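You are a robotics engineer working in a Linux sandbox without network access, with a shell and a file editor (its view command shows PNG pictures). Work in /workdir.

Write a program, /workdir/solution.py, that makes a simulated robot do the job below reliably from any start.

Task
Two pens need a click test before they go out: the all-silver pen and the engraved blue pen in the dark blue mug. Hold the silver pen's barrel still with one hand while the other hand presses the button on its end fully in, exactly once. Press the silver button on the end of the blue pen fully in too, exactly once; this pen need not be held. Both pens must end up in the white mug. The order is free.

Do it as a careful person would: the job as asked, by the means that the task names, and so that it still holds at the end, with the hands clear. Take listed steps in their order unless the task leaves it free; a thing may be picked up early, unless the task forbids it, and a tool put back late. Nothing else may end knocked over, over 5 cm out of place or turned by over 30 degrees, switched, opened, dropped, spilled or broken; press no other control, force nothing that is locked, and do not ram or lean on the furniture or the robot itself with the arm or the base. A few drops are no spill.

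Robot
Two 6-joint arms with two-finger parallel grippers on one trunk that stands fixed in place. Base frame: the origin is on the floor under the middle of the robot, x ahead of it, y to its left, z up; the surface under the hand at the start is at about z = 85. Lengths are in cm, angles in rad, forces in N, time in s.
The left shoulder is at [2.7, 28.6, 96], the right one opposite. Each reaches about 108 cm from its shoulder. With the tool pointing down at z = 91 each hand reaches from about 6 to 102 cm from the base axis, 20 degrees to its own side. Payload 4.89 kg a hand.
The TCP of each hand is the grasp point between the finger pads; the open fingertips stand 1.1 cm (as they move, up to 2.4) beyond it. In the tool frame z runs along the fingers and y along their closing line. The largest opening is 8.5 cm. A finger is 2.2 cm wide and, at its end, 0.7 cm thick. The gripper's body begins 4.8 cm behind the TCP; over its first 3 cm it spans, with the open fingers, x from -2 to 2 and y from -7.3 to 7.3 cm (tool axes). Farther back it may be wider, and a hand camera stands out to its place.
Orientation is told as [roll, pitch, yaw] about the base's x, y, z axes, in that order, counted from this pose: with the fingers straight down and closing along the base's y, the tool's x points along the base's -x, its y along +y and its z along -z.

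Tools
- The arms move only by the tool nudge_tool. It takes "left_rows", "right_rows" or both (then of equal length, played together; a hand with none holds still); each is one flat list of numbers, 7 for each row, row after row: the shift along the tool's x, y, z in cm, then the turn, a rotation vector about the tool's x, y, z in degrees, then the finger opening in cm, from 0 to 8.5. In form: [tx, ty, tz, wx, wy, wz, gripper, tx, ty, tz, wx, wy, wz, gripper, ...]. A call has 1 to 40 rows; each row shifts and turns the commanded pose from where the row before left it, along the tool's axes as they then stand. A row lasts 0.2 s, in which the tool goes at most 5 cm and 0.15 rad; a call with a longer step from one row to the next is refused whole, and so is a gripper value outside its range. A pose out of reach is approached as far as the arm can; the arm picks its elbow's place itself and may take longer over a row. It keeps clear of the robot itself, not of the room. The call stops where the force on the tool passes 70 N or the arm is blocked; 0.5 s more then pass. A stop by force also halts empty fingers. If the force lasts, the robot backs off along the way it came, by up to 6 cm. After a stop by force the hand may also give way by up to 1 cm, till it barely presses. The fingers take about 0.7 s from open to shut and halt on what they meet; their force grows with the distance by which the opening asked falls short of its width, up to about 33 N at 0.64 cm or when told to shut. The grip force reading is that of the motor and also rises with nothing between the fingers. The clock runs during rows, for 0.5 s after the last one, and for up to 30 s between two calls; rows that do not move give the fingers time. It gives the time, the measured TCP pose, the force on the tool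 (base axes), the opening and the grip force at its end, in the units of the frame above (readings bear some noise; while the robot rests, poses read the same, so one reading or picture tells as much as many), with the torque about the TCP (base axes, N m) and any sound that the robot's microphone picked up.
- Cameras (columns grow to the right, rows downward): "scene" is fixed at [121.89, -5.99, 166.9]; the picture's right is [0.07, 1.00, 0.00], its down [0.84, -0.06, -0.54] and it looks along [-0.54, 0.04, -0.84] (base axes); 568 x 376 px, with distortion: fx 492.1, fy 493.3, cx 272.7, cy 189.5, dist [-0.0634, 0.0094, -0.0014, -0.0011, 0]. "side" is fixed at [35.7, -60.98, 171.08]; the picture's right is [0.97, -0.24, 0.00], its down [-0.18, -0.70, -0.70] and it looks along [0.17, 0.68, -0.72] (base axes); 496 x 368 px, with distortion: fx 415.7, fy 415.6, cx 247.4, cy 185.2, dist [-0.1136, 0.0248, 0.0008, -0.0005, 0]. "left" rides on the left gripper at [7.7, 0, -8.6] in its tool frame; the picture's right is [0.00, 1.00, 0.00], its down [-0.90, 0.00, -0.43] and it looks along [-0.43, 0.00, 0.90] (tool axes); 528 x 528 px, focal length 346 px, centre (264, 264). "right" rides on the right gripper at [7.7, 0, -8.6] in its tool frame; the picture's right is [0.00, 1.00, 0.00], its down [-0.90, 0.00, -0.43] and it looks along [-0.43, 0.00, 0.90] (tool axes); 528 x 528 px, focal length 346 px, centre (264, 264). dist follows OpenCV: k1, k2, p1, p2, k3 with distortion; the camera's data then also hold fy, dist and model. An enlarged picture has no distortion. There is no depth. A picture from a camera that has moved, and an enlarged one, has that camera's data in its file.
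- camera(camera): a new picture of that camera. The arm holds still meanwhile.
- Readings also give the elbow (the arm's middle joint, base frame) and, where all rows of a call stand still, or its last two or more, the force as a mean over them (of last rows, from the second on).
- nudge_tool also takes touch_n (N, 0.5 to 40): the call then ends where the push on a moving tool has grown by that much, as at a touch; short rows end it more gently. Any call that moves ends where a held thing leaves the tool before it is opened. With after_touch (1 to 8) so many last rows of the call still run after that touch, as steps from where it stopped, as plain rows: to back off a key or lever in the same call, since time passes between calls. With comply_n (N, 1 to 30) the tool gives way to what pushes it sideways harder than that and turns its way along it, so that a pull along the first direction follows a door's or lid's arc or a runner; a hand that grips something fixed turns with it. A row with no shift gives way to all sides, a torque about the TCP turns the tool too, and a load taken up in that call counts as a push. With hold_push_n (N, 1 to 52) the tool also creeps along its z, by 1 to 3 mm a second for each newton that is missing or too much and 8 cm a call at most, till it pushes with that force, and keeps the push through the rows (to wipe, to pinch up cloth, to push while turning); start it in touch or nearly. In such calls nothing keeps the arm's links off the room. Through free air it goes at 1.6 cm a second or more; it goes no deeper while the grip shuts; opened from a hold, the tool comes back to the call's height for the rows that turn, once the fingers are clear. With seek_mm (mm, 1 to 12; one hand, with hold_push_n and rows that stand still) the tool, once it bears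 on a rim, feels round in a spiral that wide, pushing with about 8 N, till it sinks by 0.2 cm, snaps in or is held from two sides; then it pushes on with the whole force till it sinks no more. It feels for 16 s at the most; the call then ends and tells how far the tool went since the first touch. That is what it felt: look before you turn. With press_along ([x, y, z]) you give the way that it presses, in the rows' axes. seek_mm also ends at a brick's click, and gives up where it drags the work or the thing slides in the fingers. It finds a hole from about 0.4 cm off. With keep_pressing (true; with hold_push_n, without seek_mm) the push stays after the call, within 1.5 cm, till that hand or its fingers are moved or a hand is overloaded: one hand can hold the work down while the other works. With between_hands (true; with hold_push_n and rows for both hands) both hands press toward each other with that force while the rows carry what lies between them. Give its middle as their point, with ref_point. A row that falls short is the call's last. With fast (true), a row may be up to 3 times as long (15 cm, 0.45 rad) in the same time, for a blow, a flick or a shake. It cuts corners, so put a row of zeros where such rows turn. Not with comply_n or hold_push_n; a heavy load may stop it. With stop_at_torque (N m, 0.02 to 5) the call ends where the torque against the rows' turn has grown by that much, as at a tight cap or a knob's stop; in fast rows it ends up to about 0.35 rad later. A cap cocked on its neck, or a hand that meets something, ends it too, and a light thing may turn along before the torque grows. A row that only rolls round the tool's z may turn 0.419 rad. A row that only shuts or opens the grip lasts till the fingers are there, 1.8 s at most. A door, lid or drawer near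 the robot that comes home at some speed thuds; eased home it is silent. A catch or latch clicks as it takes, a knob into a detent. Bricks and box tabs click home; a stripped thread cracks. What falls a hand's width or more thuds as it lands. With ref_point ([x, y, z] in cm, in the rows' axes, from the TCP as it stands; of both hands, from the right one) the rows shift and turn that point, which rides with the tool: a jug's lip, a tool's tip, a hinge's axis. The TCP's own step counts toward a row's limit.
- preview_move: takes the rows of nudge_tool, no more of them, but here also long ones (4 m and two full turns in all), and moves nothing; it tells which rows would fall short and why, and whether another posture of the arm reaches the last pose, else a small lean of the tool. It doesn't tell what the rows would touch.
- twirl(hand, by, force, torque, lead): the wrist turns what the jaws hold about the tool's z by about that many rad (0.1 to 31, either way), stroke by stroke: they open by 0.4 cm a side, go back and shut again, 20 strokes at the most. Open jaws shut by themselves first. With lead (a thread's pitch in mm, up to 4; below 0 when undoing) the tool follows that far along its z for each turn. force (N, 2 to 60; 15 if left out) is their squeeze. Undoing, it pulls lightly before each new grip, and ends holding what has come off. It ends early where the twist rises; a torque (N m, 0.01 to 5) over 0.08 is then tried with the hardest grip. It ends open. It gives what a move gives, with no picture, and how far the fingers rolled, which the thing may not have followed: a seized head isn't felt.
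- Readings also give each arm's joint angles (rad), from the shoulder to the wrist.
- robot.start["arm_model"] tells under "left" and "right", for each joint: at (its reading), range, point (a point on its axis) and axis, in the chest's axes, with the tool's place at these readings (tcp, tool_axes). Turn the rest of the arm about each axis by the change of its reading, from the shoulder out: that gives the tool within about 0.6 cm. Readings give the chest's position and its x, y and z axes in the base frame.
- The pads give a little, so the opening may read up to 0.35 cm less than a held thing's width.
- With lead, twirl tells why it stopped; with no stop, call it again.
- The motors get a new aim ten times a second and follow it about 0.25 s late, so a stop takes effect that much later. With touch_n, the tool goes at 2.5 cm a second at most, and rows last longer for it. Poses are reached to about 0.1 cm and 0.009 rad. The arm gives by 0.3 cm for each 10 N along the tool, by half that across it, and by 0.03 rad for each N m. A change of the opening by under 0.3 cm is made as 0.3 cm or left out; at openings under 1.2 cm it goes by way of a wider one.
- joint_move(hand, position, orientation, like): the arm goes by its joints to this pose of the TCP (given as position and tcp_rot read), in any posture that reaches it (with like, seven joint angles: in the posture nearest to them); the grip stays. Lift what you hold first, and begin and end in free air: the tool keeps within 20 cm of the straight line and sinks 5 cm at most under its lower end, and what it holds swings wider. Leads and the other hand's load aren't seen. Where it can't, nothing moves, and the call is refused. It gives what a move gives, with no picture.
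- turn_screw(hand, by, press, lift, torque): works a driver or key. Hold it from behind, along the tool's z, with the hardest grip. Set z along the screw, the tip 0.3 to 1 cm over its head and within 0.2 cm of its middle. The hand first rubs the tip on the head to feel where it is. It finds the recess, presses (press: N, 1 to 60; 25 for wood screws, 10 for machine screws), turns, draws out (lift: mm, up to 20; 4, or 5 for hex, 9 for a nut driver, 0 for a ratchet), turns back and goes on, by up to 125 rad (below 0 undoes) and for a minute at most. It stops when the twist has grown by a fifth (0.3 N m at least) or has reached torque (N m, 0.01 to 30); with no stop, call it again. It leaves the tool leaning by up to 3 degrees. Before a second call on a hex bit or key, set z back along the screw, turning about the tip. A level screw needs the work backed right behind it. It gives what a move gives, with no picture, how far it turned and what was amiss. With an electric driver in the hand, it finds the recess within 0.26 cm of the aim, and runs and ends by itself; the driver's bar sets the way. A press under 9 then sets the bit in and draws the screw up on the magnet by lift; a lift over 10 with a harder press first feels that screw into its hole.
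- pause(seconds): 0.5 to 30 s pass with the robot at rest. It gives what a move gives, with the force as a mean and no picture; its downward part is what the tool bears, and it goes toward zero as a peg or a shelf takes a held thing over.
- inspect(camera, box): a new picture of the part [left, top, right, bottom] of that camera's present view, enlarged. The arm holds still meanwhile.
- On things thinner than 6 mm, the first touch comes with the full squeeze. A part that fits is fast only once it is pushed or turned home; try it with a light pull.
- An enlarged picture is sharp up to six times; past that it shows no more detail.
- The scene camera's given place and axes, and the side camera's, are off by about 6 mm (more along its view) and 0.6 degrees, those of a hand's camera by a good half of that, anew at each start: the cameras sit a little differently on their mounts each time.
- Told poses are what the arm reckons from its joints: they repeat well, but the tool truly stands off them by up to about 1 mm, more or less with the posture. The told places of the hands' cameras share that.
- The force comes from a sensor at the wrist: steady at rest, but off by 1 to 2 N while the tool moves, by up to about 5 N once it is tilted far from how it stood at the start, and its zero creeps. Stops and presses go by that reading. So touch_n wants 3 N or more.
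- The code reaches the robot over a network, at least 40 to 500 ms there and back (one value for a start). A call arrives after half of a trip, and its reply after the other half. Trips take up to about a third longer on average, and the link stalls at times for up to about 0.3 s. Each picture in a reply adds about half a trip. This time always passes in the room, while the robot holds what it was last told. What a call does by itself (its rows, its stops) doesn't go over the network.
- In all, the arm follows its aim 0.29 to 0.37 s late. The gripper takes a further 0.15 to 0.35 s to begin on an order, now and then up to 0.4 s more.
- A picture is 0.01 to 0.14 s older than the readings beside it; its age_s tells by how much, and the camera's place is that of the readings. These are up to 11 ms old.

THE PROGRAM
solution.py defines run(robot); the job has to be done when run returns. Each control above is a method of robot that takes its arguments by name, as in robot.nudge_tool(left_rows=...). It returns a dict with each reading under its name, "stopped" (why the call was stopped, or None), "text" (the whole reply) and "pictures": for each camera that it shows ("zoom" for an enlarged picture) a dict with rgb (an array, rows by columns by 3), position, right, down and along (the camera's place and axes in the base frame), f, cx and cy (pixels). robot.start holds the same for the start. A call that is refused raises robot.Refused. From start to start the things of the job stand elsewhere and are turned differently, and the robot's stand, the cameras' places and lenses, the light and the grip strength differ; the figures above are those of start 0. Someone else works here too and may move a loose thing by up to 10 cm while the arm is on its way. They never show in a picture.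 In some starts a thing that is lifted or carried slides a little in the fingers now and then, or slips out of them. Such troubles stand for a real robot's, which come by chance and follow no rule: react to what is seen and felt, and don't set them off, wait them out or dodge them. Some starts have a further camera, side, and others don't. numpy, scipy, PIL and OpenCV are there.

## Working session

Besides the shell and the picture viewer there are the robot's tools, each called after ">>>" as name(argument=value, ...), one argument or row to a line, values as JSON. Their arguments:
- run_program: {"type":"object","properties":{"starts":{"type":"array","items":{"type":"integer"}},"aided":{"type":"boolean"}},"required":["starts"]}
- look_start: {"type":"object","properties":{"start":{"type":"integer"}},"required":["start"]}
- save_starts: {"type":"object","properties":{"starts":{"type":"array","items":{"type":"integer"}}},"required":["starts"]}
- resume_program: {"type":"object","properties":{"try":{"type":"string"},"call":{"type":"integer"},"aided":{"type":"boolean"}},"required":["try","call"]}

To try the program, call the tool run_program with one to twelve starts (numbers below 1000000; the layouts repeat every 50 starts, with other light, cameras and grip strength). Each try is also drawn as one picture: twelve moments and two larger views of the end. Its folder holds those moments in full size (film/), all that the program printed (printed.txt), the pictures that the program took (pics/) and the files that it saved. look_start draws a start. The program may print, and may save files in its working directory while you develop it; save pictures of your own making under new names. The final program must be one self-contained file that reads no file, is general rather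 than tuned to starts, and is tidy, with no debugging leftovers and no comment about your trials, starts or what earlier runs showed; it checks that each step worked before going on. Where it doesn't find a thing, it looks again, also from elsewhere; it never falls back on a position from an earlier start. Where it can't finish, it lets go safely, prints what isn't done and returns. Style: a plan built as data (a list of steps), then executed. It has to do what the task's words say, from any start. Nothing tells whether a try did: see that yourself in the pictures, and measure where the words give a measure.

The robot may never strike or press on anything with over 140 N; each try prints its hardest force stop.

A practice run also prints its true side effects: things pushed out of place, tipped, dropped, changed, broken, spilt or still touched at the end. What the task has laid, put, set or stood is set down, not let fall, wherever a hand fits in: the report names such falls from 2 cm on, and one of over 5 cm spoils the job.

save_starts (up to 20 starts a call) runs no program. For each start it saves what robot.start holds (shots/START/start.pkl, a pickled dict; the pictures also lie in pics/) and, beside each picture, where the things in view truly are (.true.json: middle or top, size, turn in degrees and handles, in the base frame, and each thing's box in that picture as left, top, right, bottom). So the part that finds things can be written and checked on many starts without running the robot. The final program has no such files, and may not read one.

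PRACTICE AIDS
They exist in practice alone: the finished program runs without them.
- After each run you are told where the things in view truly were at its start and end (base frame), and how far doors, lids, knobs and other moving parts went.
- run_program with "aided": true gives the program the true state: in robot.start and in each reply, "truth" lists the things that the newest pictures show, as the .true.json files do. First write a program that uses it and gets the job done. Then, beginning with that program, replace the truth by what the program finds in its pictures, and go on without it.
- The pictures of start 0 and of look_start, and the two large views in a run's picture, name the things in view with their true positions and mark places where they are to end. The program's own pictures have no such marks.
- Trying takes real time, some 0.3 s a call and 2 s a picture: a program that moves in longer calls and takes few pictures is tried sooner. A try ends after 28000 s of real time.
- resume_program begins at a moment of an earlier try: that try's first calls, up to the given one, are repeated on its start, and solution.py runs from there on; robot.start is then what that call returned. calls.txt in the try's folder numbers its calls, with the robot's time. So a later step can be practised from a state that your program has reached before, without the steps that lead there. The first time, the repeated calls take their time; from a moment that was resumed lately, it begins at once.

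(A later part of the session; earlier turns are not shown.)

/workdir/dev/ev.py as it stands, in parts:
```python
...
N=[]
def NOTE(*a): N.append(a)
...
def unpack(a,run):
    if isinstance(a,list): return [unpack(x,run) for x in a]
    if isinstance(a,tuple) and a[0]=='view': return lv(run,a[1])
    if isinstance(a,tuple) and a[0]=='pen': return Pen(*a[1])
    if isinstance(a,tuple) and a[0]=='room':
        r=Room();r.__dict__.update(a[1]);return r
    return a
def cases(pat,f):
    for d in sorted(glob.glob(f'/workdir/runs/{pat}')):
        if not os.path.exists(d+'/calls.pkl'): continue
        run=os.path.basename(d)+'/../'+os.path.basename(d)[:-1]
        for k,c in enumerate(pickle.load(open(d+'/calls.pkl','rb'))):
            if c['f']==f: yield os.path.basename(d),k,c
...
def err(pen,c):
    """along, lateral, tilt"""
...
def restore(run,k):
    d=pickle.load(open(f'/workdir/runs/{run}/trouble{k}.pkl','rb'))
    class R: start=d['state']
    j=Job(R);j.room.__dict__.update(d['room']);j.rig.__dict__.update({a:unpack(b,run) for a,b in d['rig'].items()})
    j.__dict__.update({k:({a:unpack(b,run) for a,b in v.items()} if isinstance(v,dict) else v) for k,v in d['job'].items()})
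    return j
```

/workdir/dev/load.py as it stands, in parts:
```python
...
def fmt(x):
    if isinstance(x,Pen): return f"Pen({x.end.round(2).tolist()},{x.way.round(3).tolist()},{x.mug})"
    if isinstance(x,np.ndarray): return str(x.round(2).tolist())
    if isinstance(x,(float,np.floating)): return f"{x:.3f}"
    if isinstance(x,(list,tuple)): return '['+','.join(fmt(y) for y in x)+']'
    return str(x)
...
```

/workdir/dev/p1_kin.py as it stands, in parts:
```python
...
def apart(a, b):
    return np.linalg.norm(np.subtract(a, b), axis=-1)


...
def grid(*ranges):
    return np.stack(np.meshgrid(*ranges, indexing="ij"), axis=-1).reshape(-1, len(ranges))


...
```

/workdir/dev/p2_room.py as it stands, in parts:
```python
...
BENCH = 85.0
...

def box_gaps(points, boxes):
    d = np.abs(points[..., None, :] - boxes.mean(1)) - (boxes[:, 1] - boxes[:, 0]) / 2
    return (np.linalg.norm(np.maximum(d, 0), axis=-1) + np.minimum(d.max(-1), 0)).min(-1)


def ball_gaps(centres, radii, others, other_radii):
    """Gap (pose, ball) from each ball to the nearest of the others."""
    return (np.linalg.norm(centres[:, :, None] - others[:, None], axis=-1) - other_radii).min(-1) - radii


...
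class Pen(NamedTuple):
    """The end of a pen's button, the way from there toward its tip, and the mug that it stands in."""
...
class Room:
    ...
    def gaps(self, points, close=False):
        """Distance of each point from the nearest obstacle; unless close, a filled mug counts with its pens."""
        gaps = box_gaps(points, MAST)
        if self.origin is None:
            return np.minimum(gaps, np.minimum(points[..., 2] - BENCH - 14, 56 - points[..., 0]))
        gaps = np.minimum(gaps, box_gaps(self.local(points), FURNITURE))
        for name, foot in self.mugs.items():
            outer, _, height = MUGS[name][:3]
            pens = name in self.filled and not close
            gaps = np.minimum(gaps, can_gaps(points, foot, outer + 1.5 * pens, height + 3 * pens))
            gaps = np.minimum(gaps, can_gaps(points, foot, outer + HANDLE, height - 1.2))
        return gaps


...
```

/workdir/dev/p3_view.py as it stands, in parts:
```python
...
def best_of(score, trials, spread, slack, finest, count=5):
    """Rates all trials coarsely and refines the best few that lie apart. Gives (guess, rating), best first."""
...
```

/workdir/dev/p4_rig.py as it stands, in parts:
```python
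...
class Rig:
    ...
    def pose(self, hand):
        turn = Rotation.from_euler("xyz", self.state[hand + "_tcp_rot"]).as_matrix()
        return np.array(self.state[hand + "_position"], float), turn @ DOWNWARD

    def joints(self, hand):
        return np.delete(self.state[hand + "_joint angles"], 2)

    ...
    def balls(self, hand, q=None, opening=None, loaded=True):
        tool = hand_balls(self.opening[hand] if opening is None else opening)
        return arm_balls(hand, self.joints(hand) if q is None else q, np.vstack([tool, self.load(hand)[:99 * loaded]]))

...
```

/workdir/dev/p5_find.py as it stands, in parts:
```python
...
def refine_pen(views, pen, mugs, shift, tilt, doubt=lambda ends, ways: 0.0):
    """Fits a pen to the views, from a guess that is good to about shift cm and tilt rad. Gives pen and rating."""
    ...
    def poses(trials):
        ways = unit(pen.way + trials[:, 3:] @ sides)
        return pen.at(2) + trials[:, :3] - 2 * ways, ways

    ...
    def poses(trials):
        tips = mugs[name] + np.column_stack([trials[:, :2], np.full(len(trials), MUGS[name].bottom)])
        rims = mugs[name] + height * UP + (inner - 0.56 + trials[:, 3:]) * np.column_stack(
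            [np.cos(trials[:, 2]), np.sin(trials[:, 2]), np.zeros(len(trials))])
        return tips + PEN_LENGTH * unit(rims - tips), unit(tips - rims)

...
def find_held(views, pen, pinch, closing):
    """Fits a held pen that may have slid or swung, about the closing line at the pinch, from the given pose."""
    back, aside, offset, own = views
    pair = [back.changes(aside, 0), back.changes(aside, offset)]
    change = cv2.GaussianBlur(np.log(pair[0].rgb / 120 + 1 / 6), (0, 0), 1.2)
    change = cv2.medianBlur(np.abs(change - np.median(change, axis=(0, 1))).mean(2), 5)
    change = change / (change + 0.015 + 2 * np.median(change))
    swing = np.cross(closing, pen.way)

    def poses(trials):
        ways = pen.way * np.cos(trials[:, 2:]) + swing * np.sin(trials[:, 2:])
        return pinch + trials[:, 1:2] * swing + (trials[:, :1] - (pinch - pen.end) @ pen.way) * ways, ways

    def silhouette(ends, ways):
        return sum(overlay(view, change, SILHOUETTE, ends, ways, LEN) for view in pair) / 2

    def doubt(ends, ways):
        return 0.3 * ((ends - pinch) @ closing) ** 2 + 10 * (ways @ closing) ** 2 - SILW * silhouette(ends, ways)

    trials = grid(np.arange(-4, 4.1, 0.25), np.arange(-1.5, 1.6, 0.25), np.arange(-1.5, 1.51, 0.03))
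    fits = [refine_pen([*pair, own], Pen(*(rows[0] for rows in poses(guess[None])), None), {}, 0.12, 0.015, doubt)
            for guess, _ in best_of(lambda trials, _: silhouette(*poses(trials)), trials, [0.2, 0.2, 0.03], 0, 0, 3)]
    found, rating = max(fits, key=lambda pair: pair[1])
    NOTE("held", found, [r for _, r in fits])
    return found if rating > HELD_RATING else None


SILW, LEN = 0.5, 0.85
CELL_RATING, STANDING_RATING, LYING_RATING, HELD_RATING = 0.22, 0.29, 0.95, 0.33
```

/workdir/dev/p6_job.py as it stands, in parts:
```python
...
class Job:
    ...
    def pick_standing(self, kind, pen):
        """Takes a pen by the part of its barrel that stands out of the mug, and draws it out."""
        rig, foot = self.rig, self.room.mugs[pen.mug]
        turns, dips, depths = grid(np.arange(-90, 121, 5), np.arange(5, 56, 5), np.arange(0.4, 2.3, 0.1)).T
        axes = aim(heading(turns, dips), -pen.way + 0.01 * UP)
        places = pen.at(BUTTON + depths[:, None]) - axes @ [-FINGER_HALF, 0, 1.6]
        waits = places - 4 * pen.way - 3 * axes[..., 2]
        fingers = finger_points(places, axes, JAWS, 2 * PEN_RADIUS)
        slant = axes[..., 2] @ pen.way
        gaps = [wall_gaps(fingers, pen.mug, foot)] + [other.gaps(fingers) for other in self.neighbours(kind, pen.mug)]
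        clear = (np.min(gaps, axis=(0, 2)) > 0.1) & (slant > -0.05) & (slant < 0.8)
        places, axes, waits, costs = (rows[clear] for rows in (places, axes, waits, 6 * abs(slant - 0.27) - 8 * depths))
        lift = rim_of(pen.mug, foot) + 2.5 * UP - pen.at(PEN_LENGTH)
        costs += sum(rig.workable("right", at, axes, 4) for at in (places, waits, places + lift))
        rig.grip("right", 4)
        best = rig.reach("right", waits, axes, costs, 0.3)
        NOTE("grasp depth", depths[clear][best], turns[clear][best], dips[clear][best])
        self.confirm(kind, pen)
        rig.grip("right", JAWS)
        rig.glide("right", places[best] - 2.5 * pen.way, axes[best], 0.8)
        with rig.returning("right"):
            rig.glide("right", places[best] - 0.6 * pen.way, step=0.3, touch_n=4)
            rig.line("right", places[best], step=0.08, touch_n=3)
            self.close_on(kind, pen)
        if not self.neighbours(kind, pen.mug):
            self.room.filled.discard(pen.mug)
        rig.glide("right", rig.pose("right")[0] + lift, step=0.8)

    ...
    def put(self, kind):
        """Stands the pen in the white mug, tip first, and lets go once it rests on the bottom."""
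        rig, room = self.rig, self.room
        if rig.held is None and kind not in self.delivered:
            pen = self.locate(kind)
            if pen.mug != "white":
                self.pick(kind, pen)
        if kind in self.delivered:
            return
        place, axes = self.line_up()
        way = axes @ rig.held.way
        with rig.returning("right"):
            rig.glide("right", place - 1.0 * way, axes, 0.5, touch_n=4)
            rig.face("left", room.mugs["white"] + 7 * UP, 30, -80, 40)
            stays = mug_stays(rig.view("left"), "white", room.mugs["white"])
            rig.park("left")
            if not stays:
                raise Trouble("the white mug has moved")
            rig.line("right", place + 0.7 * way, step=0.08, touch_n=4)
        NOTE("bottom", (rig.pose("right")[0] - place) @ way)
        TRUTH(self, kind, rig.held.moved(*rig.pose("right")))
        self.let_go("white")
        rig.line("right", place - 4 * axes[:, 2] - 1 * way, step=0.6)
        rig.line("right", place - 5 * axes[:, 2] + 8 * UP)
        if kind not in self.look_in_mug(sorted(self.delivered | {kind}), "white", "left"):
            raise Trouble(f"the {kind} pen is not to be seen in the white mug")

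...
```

View /workdir/v/f.png

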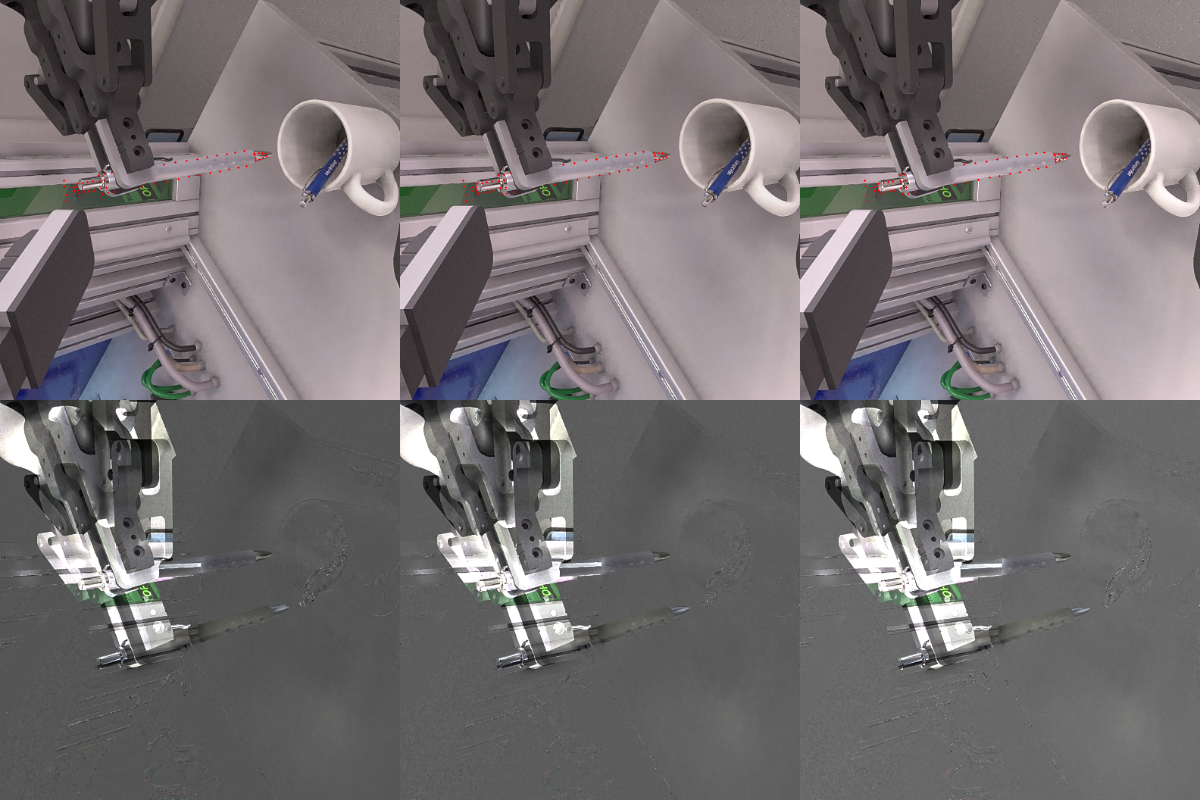

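```bash
cd /workdir/dev; python - <<'EOF'
s=open('p5_find.py').read()
old=s[s.index("    trials = grid(np.arange(-4, 4.1, 0.25), np.arange(-1.5, 1.6, 0.25)"):s.index('    NOTE("held"')]
new='''    trials = grid(np.arange(-4, 4.1, 0.25), np.arange(-1.5, 1.6, 0.25), np.arange(-1.5, 1.51, 0.03))
    fits = []
    for limits, count in (((0.8, 0.8, 0.12), 1), ((2, 1.5, 0.6), 2), (9, 3)):
        for guess, _ in best_of(lambda trials, _: silhouette(*poses(trials)), trials[(abs(trials) < limits).all(1)],
                                [0.2, 0.2, 0.03], 0, 0, count):
            ends, ways = poses(guess[None])
            found, rating = refine_pen([*pair, own], Pen(ends[0], ways[0]), {}, 0.12, 0.015, doubt)
            fits.append((found, rating - min(0.2 * apart(found.way, pen.way), 0.1)))
    found, rating = max(fits, key=lambda pair: pair[1])
'''
s=s.replace(old,new,1)
open('p5_find.py','w').write(s)
s=open('p2_room.py').read()
s=s.replace('''            return np.minimum(gaps, np.minimum(points[..., 2] - BENCH - 14, 56 - points[..., 0]))
''','''            return np.minimum(gaps, box_gaps(points, UNEXPLORED))
''',1)
s=s.replace('''

def box_gaps(''','''UNEXPLORED = np.array([[(24, -200, 0), (200, 200, BENCH + 13)], [(52, -200, 0), (200, 200, 300)]], float)


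def box_gaps(''',1)
open('p2_room.py','w').write(s)
EOF
sed -n 28,42p p2_room.py
cat > t6.py <<'EOF'
exec(open('ev.py').read())
from multiprocessing import Pool
def one(a):
    run,k,c=a
    args=unpack(c['a'],run)[:4]
    N.clear();pen=find_held(*args)
    e=err(pen,c) if c['truth'] else None
    return f"{run} {k} {fmt(N[-1][-1])} {fmt(e)} {fmt(apart(pen.way,args[1].way)) if pen else None}"
with Pool(2) as p:
    for l in p.map(one,list(cases(sys.argv[1],'find_held'))): print(l)
EOF
python t6.py '01[57]*'
```

```text
    [(-23.5, 15.5, 0), (-2.5, 99.5, 4)],            # pen tray and desk things
    [(0.5, 15.5, 0), (25.5, 66.5, 36)],             # control box
    [(-7.3, -23.7, 0), (0.6, -6.4, 0.7)],           # pen fixture
    [(17.6, -24, 0), (33.5, 1.5, 2.4)],             # tooling block
], float)
PLATFORMS = FURNITURE[-2:]
MAST = np.array([[(-9, -7, 70), (9, 7, 150)], [(-10, -11, 145), (13, 11, 175)], [(-12, -56, 60), (18, 56, 81)]], float)
UNEXPLORED = np.array([[(24, -200, 0), (200, 200, BENCH + 13)], [(52, -200, 0), (200, 200, 300)]], float)


def box_gaps(points, boxes):
    d = np.abs(points[..., None, :] - boxes.mean(1)) - (boxes[:, 1] - boxes[:, 0]) / 2
    return (np.linalg.norm(np.maximum(d, 0), axis=-1) + np.minimum(d.max(-1), 0)).min(-1)


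015_start13 2 [0.693,0.693,0.673,0.694,0.693,0.673] [-0.2, 0.09, 1.47] 0.046
015_start13 6 [0.726,0.726,0.726,0.726,0.726,0.477] [-0.16, 0.12, 1.44] 0.023
015_start13 7 [0.664,0.633,0.664,0.633,0.664,0.445] [-0.31, 0.06, 1.73] 0.065
015_start14 2 [0.729,0.729,0.729,0.729,0.750,0.729] [0.08, 0.14, 0.88] 0.012
015_start14 6 [0.754,0.754,0.754,0.754,0.754,0.522] [-0.08, 0.2, 0.34] 0.003
015_start14 7 [0.699,0.699,0.699,0.699,0.699,0.473] [0.04, 0.04, 0.56] 0.010
015_start15 2 [0.844,0.844,0.723,0.844,0.723,0.710] [0.11, 0.03, 0.19] 0.009
015_start15 6 [0.694,0.694,0.695,0.694,0.695,0.544] [0.02, 0.12, 1.56] 0.027
015_start15 7 [0.438,0.438,0.263,0.234,0.438,0.342] [0.01, 0.09, 1.05] 0.030
015_start16 2 [0.633,0.633,0.624,0.624,0.633,0.624] [0.32, 0.17, 1.95] 0.034
015_start16 6 [0.637,0.637,0.637,0.637,0.637,0.476] [0.0, 0.07, 1.14] 0.023
015_start16 7 [0.685,0.685,0.685,0.685,0.685,0.429] [-0.06, 0.07, 1.5] 0.031
015_start17 2 [0.816,0.816,0.816,0.816,0.816,0.668] [0.01, 0.05, 0.45] 0.013
015_start17 6 [0.655,0.655,0.655,0.655,0.655,0.485] [0.01, 0.06, 0.24] 0.003
015_start17 7 [0.652,0.652,0.385,0.652,0.374,0.385] [0.05, 0.04, 1.05] 0.013
015_start18 2 [0.637,0.636,0.637,0.636,0.637,0.509] [0.22, 0.28, 0.87] 0.031
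015_start18 6 [0.662,0.662,0.661,0.662,0.531,0.531] [0.01, 0.27, 1.32] 0.025
015_start18 7 [0.675,0.675,0.675,0.675,0.464,0.423] [0.0, 0.07, 0.25] 0.023
015_start19 2 [0.742,0.742,0.742,0.742,0.742,0.722] [0.54, 0.14, 1.07] 0.023
015_start19 6 [0.585,0.585,0.585,0.585,0.585,0.330] [0.01, 0.1, 0.88] 0.020
015_start19 7 [0.537,0.537,0.329,0.537,0.329,0.322] [0.01, 0.11, 0.98] 0.005
015_start20 2 [0.580,0.580,0.471,0.580,0.471,0.544] [0.68, 0.16, 1.81] 0.049
015_start20 6 [0.716,0.716,0.717,0.716,0.717,0.507] [-0.0, 0.11, 0.54] 0.021
015_start20 7 [0.621,0.616,0.621,0.616,0.621,0.411] [0.07, 0.09, 1.81] 0.031
017_start21 2 [0.725,0.747,0.748,0.747,0.745,0.748] None 0.006
017_start21 6 [0.592,0.592,0.592,0.592,0.592,0.450] None 0.020
017_start21 7 [0.664,0.664,0.353,0.664,0.353,0.669] None 0.023
017_start22 2 [0.748,0.748,0.747,0.748,0.747,0.689] None 0.046
017_start22 6 [0.654,0.654,0.654,0.654,0.654,0.522] None 0.071
017_start22 7 [0.602,0.602,0.416,0.602,0.416,0.474] None 0.048
017_start23 2 [0.725,0.725,0.726,0.726,0.725,0.726] None 0.038
017_start23 6 [0.626,0.626,0.683,0.626,0.683,0.418] None 0.017
017_start23 7 [0.607,0.607,0.607,0.607,0.607,0.349] None 0.024
017_start24 2 [0.662,0.662,0.679,0.662,0.663,0.679] None 0.137
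017_start24 6 [0.639,0.639,0.430,0.639,0.430,0.468] None 0.022
017_start24 7 [0.613,0.613,0.338,0.613,0.231,0.338] None 0.030
017_start25 2 [0.705,0.705,0.706,0.705,0.706,0.550] None 0.112
017_start25 6 [0.685,0.685,0.670,0.685,0.670,0.452] None 0.030
017_start25 7 [0.617,0.617,0.403,0.617,0.617,0.403] None 0.060
017_start26 2 [0.674,0.674,0.688,0.674,0.688,0.572] None 0.004
017_start26 6 [0.765,0.736,0.526,0.736,0.526,0.534] None 0.088
017_start26 7 [0.415,0.415,0.266,0.173,0.173,0.167] None 0.025
017_start26 8 [0.520,0.520,0.280,0.208,0.215,0.216] None 0.006
017_start26 9 [0.503,0.503,0.303,0.235,0.235,0.503] None 0.008
```

```bash
cd /workdir/runs; for d in 015_start* 017_start2[1-6]; do echo "$d $(grep -E '^slid|^bottom|^stays|^grasp' $d/log.txt | sed 's/slid //;s/, /,/g;s/grasp depth/g/;s/000//g' | tr '\n' ';')"; done; cd ../dev; sed -i 's/rig.line("right", place + 0.7 \* way, step=0.08, touch_n=4)/rig.line("right", place + 1.2 * way, step=0.08, touch_n=4)/' p6_job.py
```

```text
015_start13 g 0.900 -10. 25.;[0.05,0.04,-0.49] [0.0,0.03,0.04];stays 0.347;bottom -0.156;[0.1,-0.01,-0.19] [0.0,-0.01,-0.02];[0.13,0.03,-0.19] [0.0,-0.02,0.06];stays 0.395;bottom -0.334;
015_start14 g 0.800 -5. 25.;[-0.11,-0.14,-0.0] [0.0,-0.01,0.0];stays 0.342;bottom 0.115;[0.06,-0.05,-0.13] [-0.0,0.01,0.0];[-0.08,0.02,0.14] [0.0,-0.01,0.01];stays 0.299;bottom 0.116;
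015_start15 g 0.700 -5. 25.;[-0.2,0.07,-0.08] [-0.0,0.01,-0.0];stays 0.359;bottom 0.182;[-0.06,-0.09,0.1] [0.0,-0.02,-0.02];[-0.08,0.01,-0.19] [-0.0,0.0,0.03];stays 0.488;bottom -7.376;
015_start16 g 0.800 10. 25.;[-0.31,0.23,-0.04] [-0.0,-0.02,-0.02];stays 0.437;bottom 0.276;[0.15,0.03,0.09] [0.0,-0.0,-0.02];[0.05,0.02,-0.14] [0.0,-0.02,0.02];stays 0.355;bottom 0.009;
015_start17 g 0.500 15. 25.;[-0.01,0.05,0.03] [-0.0,0.01,-0.01];stays 0.324;bottom -0.024;[0.02,0.01,0.03] [0.0,-0.0,-0.0];[0.0,0.07,-0.05] [0.0,-0.01,-0.0];stays 0.313;bottom 0.050;
015_start18 g 0.500 5. 25.;[-0.11,-0.12,-0.57] [0.0,0.02,0.03];stays 0.306;bottom 0.190;[-0.12,-0.07,-0.3] [0.0,-0.02,0.01];[0.12,0.05,0.23] [-0.0,0.02,-0.01];stays 0.296;bottom -0.003;
015_start19 g 0.700 -10. 25.;[-0.51,0.16,-0.22] [0.0,0.02,0.0];stays 0.367;bottom 0.488;[-0.01,-0.0,-0.15] [0.0,-0.02,0.0];[-0.01,0.03,0.11] [-0.0,0.0,-0.0];stays 0.296;bottom 0.046;
015_start20 g 0.900 -15. 25.;[-0.73,-0.18,-0.4] [0.0,0.03,0.04];stays 0.467;bottom 0.572;[-0.01,0.03,-0.1] [0.0,0.0,0.02];[-0.07,0.01,-0.08] [0.0,-0.03,0.0];stays 0.439;bottom -0.015;
017_start21 g 0.700 0. 25.;[0.1,0.11,-0.34] [0.0,0.0,0.0];stays 0.516;bottom -0.035;[0.01,0.01,0.11] [0.0,-0.0,-0.02];[-0.07,0.05,-0.11] [-0.0,-0.0,0.02];stays 0.460;bottom 0.058;
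017_start22 g 0.700 -10. 25.;[0.15,-0.07,-0.43] [0.0,0.01,0.04];stays 0.359;bottom -0.081;[-0.17,0.06,-0.31] [0.0,-0.01,0.07];[-0.04,-0.06,-0.29] [0.0,0.01,0.05];stays 0.337;bottom 0.058;
017_start23 g 0.700 -10. 25.;[-0.03,0.21,-0.24] [0.0,0.01,0.04];stays 0.406;bottom -0.008;[0.13,0.06,-0.12] [0.0,-0.0,-0.02];[0.23,0.0,0.03] [0.0,-0.01,0.02];stays 0.378;bottom -0.266;
017_start24 g 0.800 -10. 25.;[0.24,0.03,-0.78] [0.02,0.0,0.14];stays 0.406;bottom -0.386;[-0.07,-0.02,0.07] [0.0,0.0,-0.02];[0.09,-0.03,-0.13] [-0.0,-0.02,0.02];stays 0.344;bottom -0.006;
017_start25 g 0.700 5. 25.;[-0.08,-0.02,-0.44] [0.03,0.01,0.11];stays 0.407;bottom 0.037;[-0.03,-0.02,0.12] [0.0,-0.01,-0.02];[-0.18,0.05,-0.19] [0.0,0.01,0.06];stays 0.389;bottom -0.064;
017_start26 g 0.700 -10. 25.;[-0.02,0.03,-0.21] [0.0,0.01,0.0];stays 0.554;bottom 0.008;[-0.05,0.01,-0.41] [0.0,-0.0,0.09];[-0.17,-0.05,-0.03] [0.0,-0.0,0.0];stays 0.446;bottom 0.061;
```

>>> run_program(
  starts=[27,28,29,30,31,32,33,34],
)

```text
start 27: the program ran to its end; ended at 373 s after 151 calls; force stops 0; side effects: none; picture: runs/018_start27/film.png
truly, at the start (base frame, cm): blank ballpoint pen middle [88.7, -13.2, 85.7], turned 90.0 degrees; mug middle [51.0, -15.7, 89.7], turned -47.0 degrees; engraved ballpoint pen middle [100.1, 4.3, 91.1], turned 31.0 degrees; narrow hinged door middle [67.9, -49.9, 132.1], turned to 125.0 degrees (shut 0.0, open 127.0)
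truly, at the end (base frame, cm): blank ballpoint pen middle [51.7, -13.0, 91.8], turned 90.0 degrees; pen button middle [50.9, -10.5, 98.1], slid to -0.0 (shut 0.0, open 0.5); mug middle [51.0, -15.7, 89.7], turned -47.0 degrees; pen button middle [50.6, -10.1, 96.6], slid to -0.0 (shut 0.0, open 0.5); engraved ballpoint pen middle [49.2, -13.9, 91.1], turned 31.0 degrees; narrow hinged door middle [67.9, -49.9, 132.1], turned to 125.0 degrees (shut 0.0, open 127.0)
truly, parts that move: narrow hinged door turns from 0 (shut) to 127 (open) degrees: 125 at the start, 125 to 125 on the way, 125 at the end; side hatch slides from 0 (shut) to 289 (open) mm: 289 at the start, 289 to 289 on the way, 289 at the end; pen button slides from 0 (shut) to 5 (open) mm: -0 at the start, -0 to 5 on the way, -0 at the end; start button slides from 0 (shut) to 5 (open) mm: -0 at the start, -0 to -0 on the way, -0 at the end
clicks 2 cpu 46 ['Both pens stand in the white mug; 2 clicks were heard.']

start 28: the program ran to its end; ended at 395 s after 154 calls; force stops 0; side effects: none; picture: runs/018_start28/film.png
truly, at the start (base frame, cm): blank ballpoint pen middle [83.7, -18.2, 85.7], turned 90.0 degrees; pen button middle [76.8, -18.1, 85.5], slid to -0.0 (shut 0.0, open 0.5); mug middle [54.0, -15.5, 89.7], turned -163.0 degrees; pen button middle [97.1, -3.5, 97.0], slid to -0.0 (shut 0.0, open 0.5); engraved ballpoint pen middle [95.1, -0.7, 91.1], turned 31.0 degrees; narrow hinged door middle [62.9, -54.9, 132.1], turned to 125.0 degrees (shut 0.0, open 127.0); blank ballpoint pen middle [69.9, 30.4, 86.2], turned 90.0 degrees; blank ballpoint pen middle [69.9, 33.5, 86.2], turned -90.0 degrees; blank ballpoint pen middle [69.9, 36.4, 86.2],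 turned 90.0 degrees; pen tray middle [70.5, 35.0, 85.5], turned -90.0 degrees; emergency stop middle [89.3, 35.5, 102.7], slid to 0.0 (shut 0.0, open 0.8); side hatch middle [94.9, 14.3, 133.6], slid to 28.9 (shut 0.0, open 28.9)
truly, at the end (base frame, cm): blank ballpoint pen middle [55.6, -14.5, 91.1], turned 105.0 degrees; pen button middle [58.2, -11.4, 96.7], slid to -0.0 (shut 0.0, open 0.5); mug middle [54.0, -15.5, 89.7], turned -163.0 degrees; pen button middle [59.0, -12.1, 96.6], slid to -0.0 (shut 0.0, open 0.5); engraved ballpoint pen middle [56.3, -15.2, 91.1], turned 83.0 degrees; narrow hinged door middle [62.9, -54.9, 132.1], turned to 125.0 degrees (shut 0.0, open 127.0)
truly, parts that move: pen button slides from 0 (shut) to 5 (open) mm: -0 at the start, -0 to 5 on the way, -0 at the end; narrow hinged door turns from 0 (shut) to 127 (open) degrees: 125 at the start, 125 to 125 on the way, 125 at the end; emergency stop slides from 0 (shut) to 8 (open) mm: 0 at the start, 0 to 0 on the way, 0 at the end; side hatch slides from 0 (shut) to 289 (open) mm: 289 at the start, 289 to 289 on the way, 289 at the end; start button slides from 0 (shut) to 5 (open) mm: -0 at the start, -0 to -0 on the way, -0 at the end
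clicks 2 cpu 47 ['Both pens stand in the white mug; 2 clicks were heard.']

start 29: the program ran to its end; ended at 408 s after 152 calls; force stops 0; side effects: none; picture: runs/018_start29/film.png
truly, at the start (base frame, cm): blank ballpoint pen middle [88.7, -13.2, 85.7], turned 90.0 degrees; mug middle [64.3, -14.8, 89.7], turned 118.0 degrees; engraved ballpoint pen middle [100.1, 4.3, 91.1], turned 31.0 degrees; narrow hinged door middle [67.9, -49.9, 132.1], turned to 125.0 degrees (shut 0.0, open 127.0)
truly, at the end (base frame, cm): blank ballpoint pen middle [64.8, -14.6, 91.6], turned 41.0 degrees; pen button middle [67.0, -12.5, 97.7], slid to -0.0 (shut 0.0, open 0.5); mug middle [64.2, -14.8, 89.7], turned 118.0 degrees; pen button middle [67.9, -13.1, 96.6], slid to -0.0 (shut 0.0, open 0.5); engraved ballpoint pen middle [65.4, -16.2, 91.1], turned -9.0 degrees; narrow hinged door middle [67.9, -49.9, 132.1], turned to 125.0 degrees (shut 0.0, open 127.0)
truly, parts that move: narrow hinged door turns from 0 (shut) to 127 (open) degrees: 125 at the start, 125 to 125 on the way, 125 at the end; side hatch slides from 0 (shut) to 289 (open) mm: 289 at the start, 289 to 289 on the way, 289 at the end; pen button slides from 0 (shut) to 5 (open) mm: -0 at the start, -0 to 5 on the way, -0 at the end; start button slides from 0 (shut) to 5 (open) mm: -0 at the start, -0 to -0 on the way, -0 at the end
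clicks 2 cpu 46 ['Both pens stand in the white mug; 2 clicks were heard.']

start 30: the program ran to its end; ended at 399 s after 154 calls; force stops 0; side effects: none; picture: runs/018_start30/film.png
truly, at the start (base frame, cm): blank ballpoint pen middle [83.7, -18.2, 85.7], turned 90.0 degrees; pen button middle [76.8, -18.1, 85.5], slid to -0.0 (shut 0.0, open 0.5); mug middle [53.2, -7.7, 89.7], turned -23.0 degrees; pen button middle [97.1, -3.5, 97.0], slid to -0.0 (shut 0.0, open 0.5); engraved ballpoint pen middle [95.1, -0.7, 91.1], turned 31.0 degrees; narrow hinged door middle [62.9, -54.9, 132.1], turned to 125.0 degrees (shut 0.0, open 127.0); blank ballpoint pen middle [69.9, 30.4, 86.2], turned 90.0 degrees; blank ballpoint pen middle [69.9, 33.5, 86.2], turned -90.0 degrees; blank ballpoint pen middle [69.9, 36.4, 86.2], turned 90.0 degrees; pen tray middle [70.5, 35.0, 85.5], turned -90.0 degrees; emergency stop middle [89.3, 35.5, 102.7], slid to 0.0 (shut 0.0, open 0.8)
truly, at the end (base frame, cm): blank ballpoint pen middle [51.7, -6.5, 91.0], turned 113.0 degrees; pen button middle [54.4, -3.5, 96.6], slid to -0.0 (shut 0.0, open 0.5); mug middle [53.2, -7.7, 89.7], turned -23.0 degrees; pen button middle [55.3, -4.6, 96.6], slid to -0.0 (shut 0.0, open 0.5); engraved ballpoint pen middle [52.4, -7.4, 91.1], turned 94.0 degrees; narrow hinged door middle [62.9, -54.9, 132.1], turned to 125.0 degrees (shut 0.0, open 127.0)
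truly, parts that move: pen button slides from 0 (shut) to 5 (open) mm: -0 at the start, -0 to 5 on the way, -0 at the end; narrow hinged door turns from 0 (shut) to 127 (open) degrees: 125 at the start, 125 to 125 on the way, 125 at the end; emergency stop slides from 0 (shut) to 8 (open) mm: 0 at the start, 0 to 0 on the way, 0 at the end; side hatch slides from 0 (shut) to 289 (open) mm: 289 at the start, 289 to 289 on the way, 289 at the end; start button slides from 0 (shut) to 5 (open) mm: -0 at the start, -0 to -0 on the way, -0 at the end
clicks 2 cpu 47 ['Both pens stand in the white mug; 2 clicks were heard.']

start 31: the program ran to its end; ended at 412 s after 156 calls; force stops 0; side effects: none; picture: runs/018_start31/film.png
truly, at the start (base frame, cm): blank ballpoint pen middle [88.7, -18.2, 85.7], turned 90.0 degrees; mug middle [47.0, -34.6, 89.7], turned -53.0 degrees; engraved ballpoint pen middle [100.1, -0.7, 91.1], turned 31.0 degrees; narrow hinged door middle [67.9, -54.9, 132.1], turned to 125.0 degrees (shut 0.0, open 127.0)
truly, at the end (base frame, cm): blank ballpoint pen middle [45.3, -32.0, 91.3], turned 46.0 degrees; pen button middle [48.3, -29.6, 97.0], slid to -0.0 (shut 0.0, open 0.5); mug middle [47.0, -34.6, 89.7], turned -53.0 degrees; pen button middle [49.0, -30.1, 96.6], slid to -0.0 (shut 0.0, open 0.5); engraved ballpoint pen middle [46.7, -33.3, 91.0], turned 127.0 degrees; narrow hinged door middle [67.9, -54.9, 132.1], turned to 125.0 degrees (shut 0.0, open 127.0)
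truly, parts that move: narrow hinged door turns from 0 (shut) to 127 (open) degrees: 125 at the start, 125 to 125 on the way, 125 at the end; side hatch slides from 0 (shut) to 289 (open) mm: 289 at the start, 289 to 289 on the way, 289 at the end; pen button slides from 0 (shut) to 5 (open) mm: -0 at the start, -0 to 5 on the way, -0 at the end; start button slides from 0 (shut) to 5 (open) mm: -0 at the start, -0 to -0 on the way, -0 at the end
clicks 2 cpu 53 ['Both pens stand in the white mug; 2 clicks were heard.']

start 32: the program ran to its end; ended at 440 s after 166 calls; force stops 0; side effects: none; picture: runs/018_start32/film.png
truly, at the start (base frame, cm): blank ballpoint pen middle [83.7, -18.2, 85.7], turned 90.0 degrees; mug middle [41.4, -22.3, 89.7], turned 24.0 degrees; pen button middle [97.1, -3.5, 97.0], slid to -0.0 (shut 0.0, open 0.5); engraved ballpoint pen middle [95.1, -0.7, 91.1], turned 31.0 degrees; narrow hinged door middle [62.9, -54.9, 132.1], turned to 125.0 degrees (shut 0.0, open 127.0); blank ballpoint pen middle [69.9, 30.4, 86.2], turned 90.0 degrees
truly, at the end (base frame, cm): blank ballpoint pen middle [38.9, -22.4, 91.2], turned 101.0 degrees; pen button middle [40.1, -18.6, 96.8], slid to -0.0 (shut 0.0, open 0.5); mug middle [41.4, -22.3, 89.7], turned 24.0 degrees; pen button middle [41.1, -18.8, 96.6], slid to -0.0 (shut 0.0, open 0.5); engraved ballpoint pen middle [40.3, -22.8, 91.1], turned 120.0 degrees; narrow hinged door middle [62.9, -54.9, 132.1], turned to 125.0 degrees (shut 0.0, open 127.0)
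truly, parts that move: pen button slides from 0 (shut) to 5 (open) mm: -0 at the start, -0 to 5 on the way, -0 at the end; narrow hinged door turns from 0 (shut) to 127 (open) degrees: 125 at the start, 125 to 125 on the way, 125 at the end; side hatch slides from 0 (shut) to 289 (open) mm: 289 at the start, 289 to 289 on the way, 289 at the end; start button slides from 0 (shut) to 5 (open) mm: -0 at the start, -0 to -0 on the way, -0 at the end
clicks 2 cpu 66 ['Both pens stand in the white mug; 2 clicks were heard.']

start 33: the program ran to its end; ended at 372 s after 151 calls; force stops 0; side effects: none; picture: runs/018_start33/film.png
truly, at the start (base frame, cm): blank ballpoint pen middle [78.7, -13.1, 85.7], turned 90.0 degrees; pen button middle [71.8, -13.1, 85.5], slid to -0.0 (shut 0.0, open 0.5); mug middle [45.3, -9.8, 89.7], turned -8.0 degrees; pen button middle [92.1, 1.6, 97.0], slid to -0.0 (shut 0.0, open 0.5); engraved ballpoint pen middle [90.1, 4.3, 91.1], turned 31.0 degrees; narrow hinged door middle [57.9, -49.9, 132.1], turned to 125.0 degrees (shut 0.0, open 127.0); blank ballpoint pen middle [64.9, 35.4, 86.2], turned 90.0 degrees; blank ballpoint pen middle [64.9, 38.6, 86.2], turned -90.0 degrees; side hatch middle [89.9, 19.3, 133.6], slid to 28.9 (shut 0.0, open 28.9); pen tray middle [65.5, 40.0, 85.5], turned -90.0 degrees; emergency stop middle [84.3, 40.6, 102.7], slid to 0.0 (shut 0.0, open 0.8); blank ballpoint pen middle [64.9, 41.4, 86.2], turned 90.0 degrees; aluminium name plate middle [78.5, 29.5, 85.1], turned -2.0 degrees
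truly, at the end (base frame, cm): blank ballpoint pen middle [45.3, -10.3, 91.3], turned 108.0 degrees; pen button middle [47.3, -7.4, 97.1], slid to -0.0 (shut 0.0, open 0.5); mug middle [45.3, -9.8, 89.7], turned -8.0 degrees; pen button middle [46.8, -6.6, 96.6], slid to -0.0 (shut 0.0, open 0.5); engraved ballpoint pen middle [43.8, -9.0, 91.0], turned 139.0 degrees; narrow hinged door middle [57.9, -49.9, 132.1], turned to 125.0 degrees (shut 0.0, open 127.0)
truly, parts that move: pen button slides from 0 (shut) to 5 (open) mm: -0 at the start, -0 to 5 on the way, -0 at the end; narrow hinged door turns from 0 (shut) to 127 (open) degrees: 125 at the start, 125 to 125 on the way, 125 at the end; side hatch slides from 0 (shut) to 289 (open) mm: 289 at the start, 289 to 289 on the way, 289 at the end; emergency stop slides from 0 (shut) to 8 (open) mm: 0 at the start, 0 to 0 on the way, 0 at the end; start button slides from 0 (shut) to 5 (open) mm: -0 at the start, -0 to -0 on the way, -0 at the end
clicks 2 cpu 47 ['put the silver pen in the white mug: the right hand has fallen short of its goal', 'Both pens stand in the white mug; 2 clicks were heard.']

start 34: the program ran to its end; ended at 389 s after 150 calls; force stops 0; side effects: none; picture: runs/018_start34/film.png
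truly, at the start (base frame, cm): blank ballpoint pen middle [83.7, -13.1, 85.7], turned 90.0 degrees; mug middle [51.9, -0.2, 89.7], turned 118.0 degrees; engraved ballpoint pen middle [95.1, 4.3, 91.1], turned 31.0 degrees; narrow hinged door middle [62.9, -49.9, 132.1], turned to 125.0 degrees (shut 0.0, open 127.0)
truly, at the end (base frame, cm): blank ballpoint pen middle [53.7, -1.1, 91.2], turned 32.0 degrees; pen button middle [53.0, 2.6, 97.0], slid to -0.0 (shut 0.0, open 0.5); mug middle [51.9, -0.2, 89.7], turned 118.0 degrees; pen button middle [52.1, 2.5, 96.6], slid to -0.0 (shut 0.0, open 0.5); engraved ballpoint pen middle [52.1, -1.4, 90.9], turned -9.0 degrees; narrow hinged door middle [62.9, -49.9, 132.1], turned to 125.0 degrees (shut 0.0, open 127.0)
truly, parts that move: narrow hinged door turns from 0 (shut) to 127 (open) degrees: 125 at the start, 125 to 125 on the way, 125 at the end; side hatch slides from 0 (shut) to 289 (open) mm: 289 at the start, 289 to 289 on the way, 289 at the end; pen button slides from 0 (shut) to 5 (open) mm: -0 at the start, -0 to 5 on the way, -0 at the end
clicks 2 cpu 46 ['Both pens stand in the white mug; 2 clicks were heard.']
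```

```bash
cd /workdir/runs; grep -B12 -A8 "fallen short of its goal'" 018_start33/log.txt | cut -c1-260; echo; grep -E "^standing|^kind|^refined|^insertion|STEP" 018_start32/log.txt | sed -E 's/Pen\(.*\)//' | tr '\n' ';'; echo; grep -h "out of reach" 01[78]*/log.txt | cut -c1-300; for d in 018_start*; do echo "$d $(grep -E '^slid|^bottom|^stays|^grasp' $d/log.txt | sed 's/slid //;s/, /,/g;s/grasp depth/g/;s/000//g' | tr '\n' ';')"; done
```

```text
   r t 323.4 [45.74, -8.44, 112.82] F [0.0, 0.0, 0.0] op 0.94 20.8  
insertion 4.285 4.285 0.047
   r t 330.3 [44.18, -11.14, 97.59] F [0.5, 0.2, 0.4] op 0.94 21.0  
   l t 333.8 [42.85, 3.25, 106.48] F [-1.1, 0.1, 0.9] op 8.5 0.1  
   VIEW 32 left [39.45, 13.27, 111.21] [0.14, -0.75, -0.65] f 346
stays 0.474
   l t 337.4 [36.01, 24.03, 120.02] F [-0.1, -0.6, -0.1] op 8.5 0.0  
   r t 340.3 [44.09, -11.36, 96.96] F [0.4, 0.7, 0.8] op 0.94 21.3 stopped in row 11 (right hand): TOUCH 
bottom -0.186
   r t 341.8 [44.09, -11.36, 96.97] F [0.6, 0.0, 0.7] op 2.34 0.1  
   r t 343.9 [42.23, -14.48, 98.63] F [0.1, 0.2, 0.1] op 2.34 0.0  
   r t 344.9 [42.23, -14.49, 98.83] F [0.4, 0.3, 0.0] op 2.34 0.0  ["right hand out of reach, approached as far as the arm can: row 1 (row 1: the arm would meet the robot's body; short by 1.3 cm and 0.0 rad)"]
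   TROUBLE 1 ('the right hand has fallen short of its goal',)
Could not put the silver pen in the white mug this time: the right hand has fallen short of its goal
STEP put the silver pen in the white mug
   r t 347.0 [42.24, -14.49, 98.82] F [0.3, 0.3, 0.0] op 8.5 0.0  
   r t 349.0 [38.41, -7.44, 105.34] F [0.2, 0.0, -0.2] op 8.5 0.2  
   r t 352.3 [35.45, -11.21, 104.99] F [0.1, 0.5, -0.7] op 8.5 0.0  
   VIEW 33 right [29.88, -7.1, 114.06] [0.57, -0.1, -0.82] f 346
mug white [43.52, -9.55] 0.406 [159.4199981689453, 150.4600067138672, 160.67999267578125] 118.000
   VIEW 34 right [29.88, -7.1, 114.06] [0.57, -0.1, -0.82] f 852

STEP find the cell and the white mug;STEP click the blue pen;refined mug [-0.0, 0.37] 0.350;standing blue  0.341;kind 2.487;STEP put the blue pen in the white mug;refined mug [-0.19, 0.18] 0.364;standing blue  0.376;kind 2.502;insertion 0.650 0.650 6.421;insertion 0.650 0.650 0.089;refined mug [0.03, 0.04] 0.459;standing white  0.441;kind 1.947;STEP click the silver pen;kind 0.960;kind 0.961;kind 0.974;kind 0.974;kind 0.974;STEP put the silver pen in the white mug;insertion 1.894 1.894 4.756;insertion 1.822 1.822 0.020;refined mug [0.02, 0.04] 0.399;standing white  0.382;kind 1.071;standing white  0.289;refined mug [0.01, 0.1] 0.373;standing white  0.367;kind 1.149;standing white  0.300;kind 0.926;STEP see that both pens stand in the white mug;refined mug [-0.05, 0.03] 0.344;standing white  0.437;kind 0.946;standing white  0.400;kind 2.212;STEP take the hands clear;
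   r t 344.9 [42.23, -14.49, 98.83] F [0.4, 0.3, 0.0] op 2.34 0.0  ["right hand out of reach, approached as far as the arm can: row 1 (row 1: the arm would meet the robot's body; short by 1.3 cm and 0.0 rad)"]
018_start27 g 0.600 5. 25.;[0.26,-0.02,-0.53] [0.0,-0.0,0.02];stays 0.429;bottom -0.232;[0.06,-0.01,-0.07] [0.0,-0.0,0.01];[0.08,0.06,-0.07] [0.0,-0.01,-0.01];stays 0.414;bottom -0.090;
018_start28 g 0.600 0. 25.;[0.05,-0.0,-0.6] [0.01,0.01,0.06];stays 0.376;bottom 0.005;[0.09,0.04,-0.14] [0.0,-0.01,0.01];[-0.11,-0.0,0.18] [-0.0,-0.0,-0.01];stays 0.398;bottom 0.042;
018_start29 g 0.600 0. 25.;[0.17,0.01,-0.2] [-0.0,0.0,-0.0];stays 0.532;bottom -0.227;[0.06,0.04,0.01] [0.0,-0.01,-0.01];[0.01,-0.05,-0.05] [0.0,-0.0,0.0];stays 0.388;bottom -0.035;
018_start30 g 0.600 5. 25.;[-0.29,-0.06,-0.01] [0.03,0.01,0.12];stays 0.433;bottom 0.204;[-0.01,-0.02,0.06] [0.0,0.01,-0.01];[0.03,0.08,-0.11] [0.0,-0.04,0.02];stays 0.317;bottom 0.033;
018_start31 g 0.700 0. 25.;[0.1,0.05,-0.36] [0.0,0.0,0.03];stays 0.528;bottom -0.104;[-0.07,0.08,-0.14] [0.0,-0.02,-0.0];[0.0,0.03,-0.07] [0.0,0.0,0.02];stays 0.384;bottom 0.081;
018_start32 g 0.700 0. 25.;[-0.57,0.12,-0.31] [-0.0,0.01,-0.01];stays 0.423;bottom 0.651;[-0.1,-0.04,0.03] [0.0,-0.01,0.01];[-0.04,-0.01,-0.01] [0.0,-0.0,-0.0];stays 0.347;bottom 0.150;
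018_start33 g 0.700 0. 25.;[-0.75,-0.11,-0.29] [0.02,0.0,0.1];stays 0.419;bottom 0.841;[-0.06,0.02,-0.2] [0.0,-0.01,0.05];[-0.0,0.01,0.08] [-0.0,0.0,-0.01];stays 0.474;bottom -0.186;
018_start34 g 0.800 5. 25.;[-0.06,-0.02,-0.29] [0.0,0.0,0.02];stays 0.414;bottom 0.018;[-0.12,-0.05,-0.15] [0.0,-0.01,0.01];[0.12,-0.03,0.02] [0.0,-0.02,-0.0];stays 0.470;bottom -0.146;
```

```bash
cd /workdir/dev; python - <<'EOF'
exec(open('ev.py').read())
j=restore('018_start33',1);rig=j.rig
q=rig.joints('right');print(q,rig.pose('right')[1].round(2))
c,r=rig.balls('right');g=box_gaps(c,MAST)[0]-r
for i in np.argsort(g)[:5]: print(i,g[i].round(2),c[0,i].round(1),r[i])
g=ball_gaps(c[:,ARM_BALLS:],r[ARM_BALLS:],c[:,:OWN_BALLS],r[:OWN_BALLS]);print('own',g.min())
print(rig.state['right_elbow'])
EOF
```

```text
[-0.267  0.278  2.787  3.841  0.353  2.377] [[ 0.12  0.87  0.48]
 [ 0.22 -0.5   0.84]
 [ 0.97  0.   -0.25]]
19 10.54 [ 22.  -32.5  96. ] 5.0
17 11.86 [ 19.6 -47.8  97.8] 5.0
18 12.14 [ 21.5 -41.   97.8] 5.0
20 15.41 [ 25.7 -33.5  99.9] 5.0
8 15.43 [ 21.5 -29.6 136.9] 6.6
own 4.381456896610604
[17.38, -44.4, 136.89]
```

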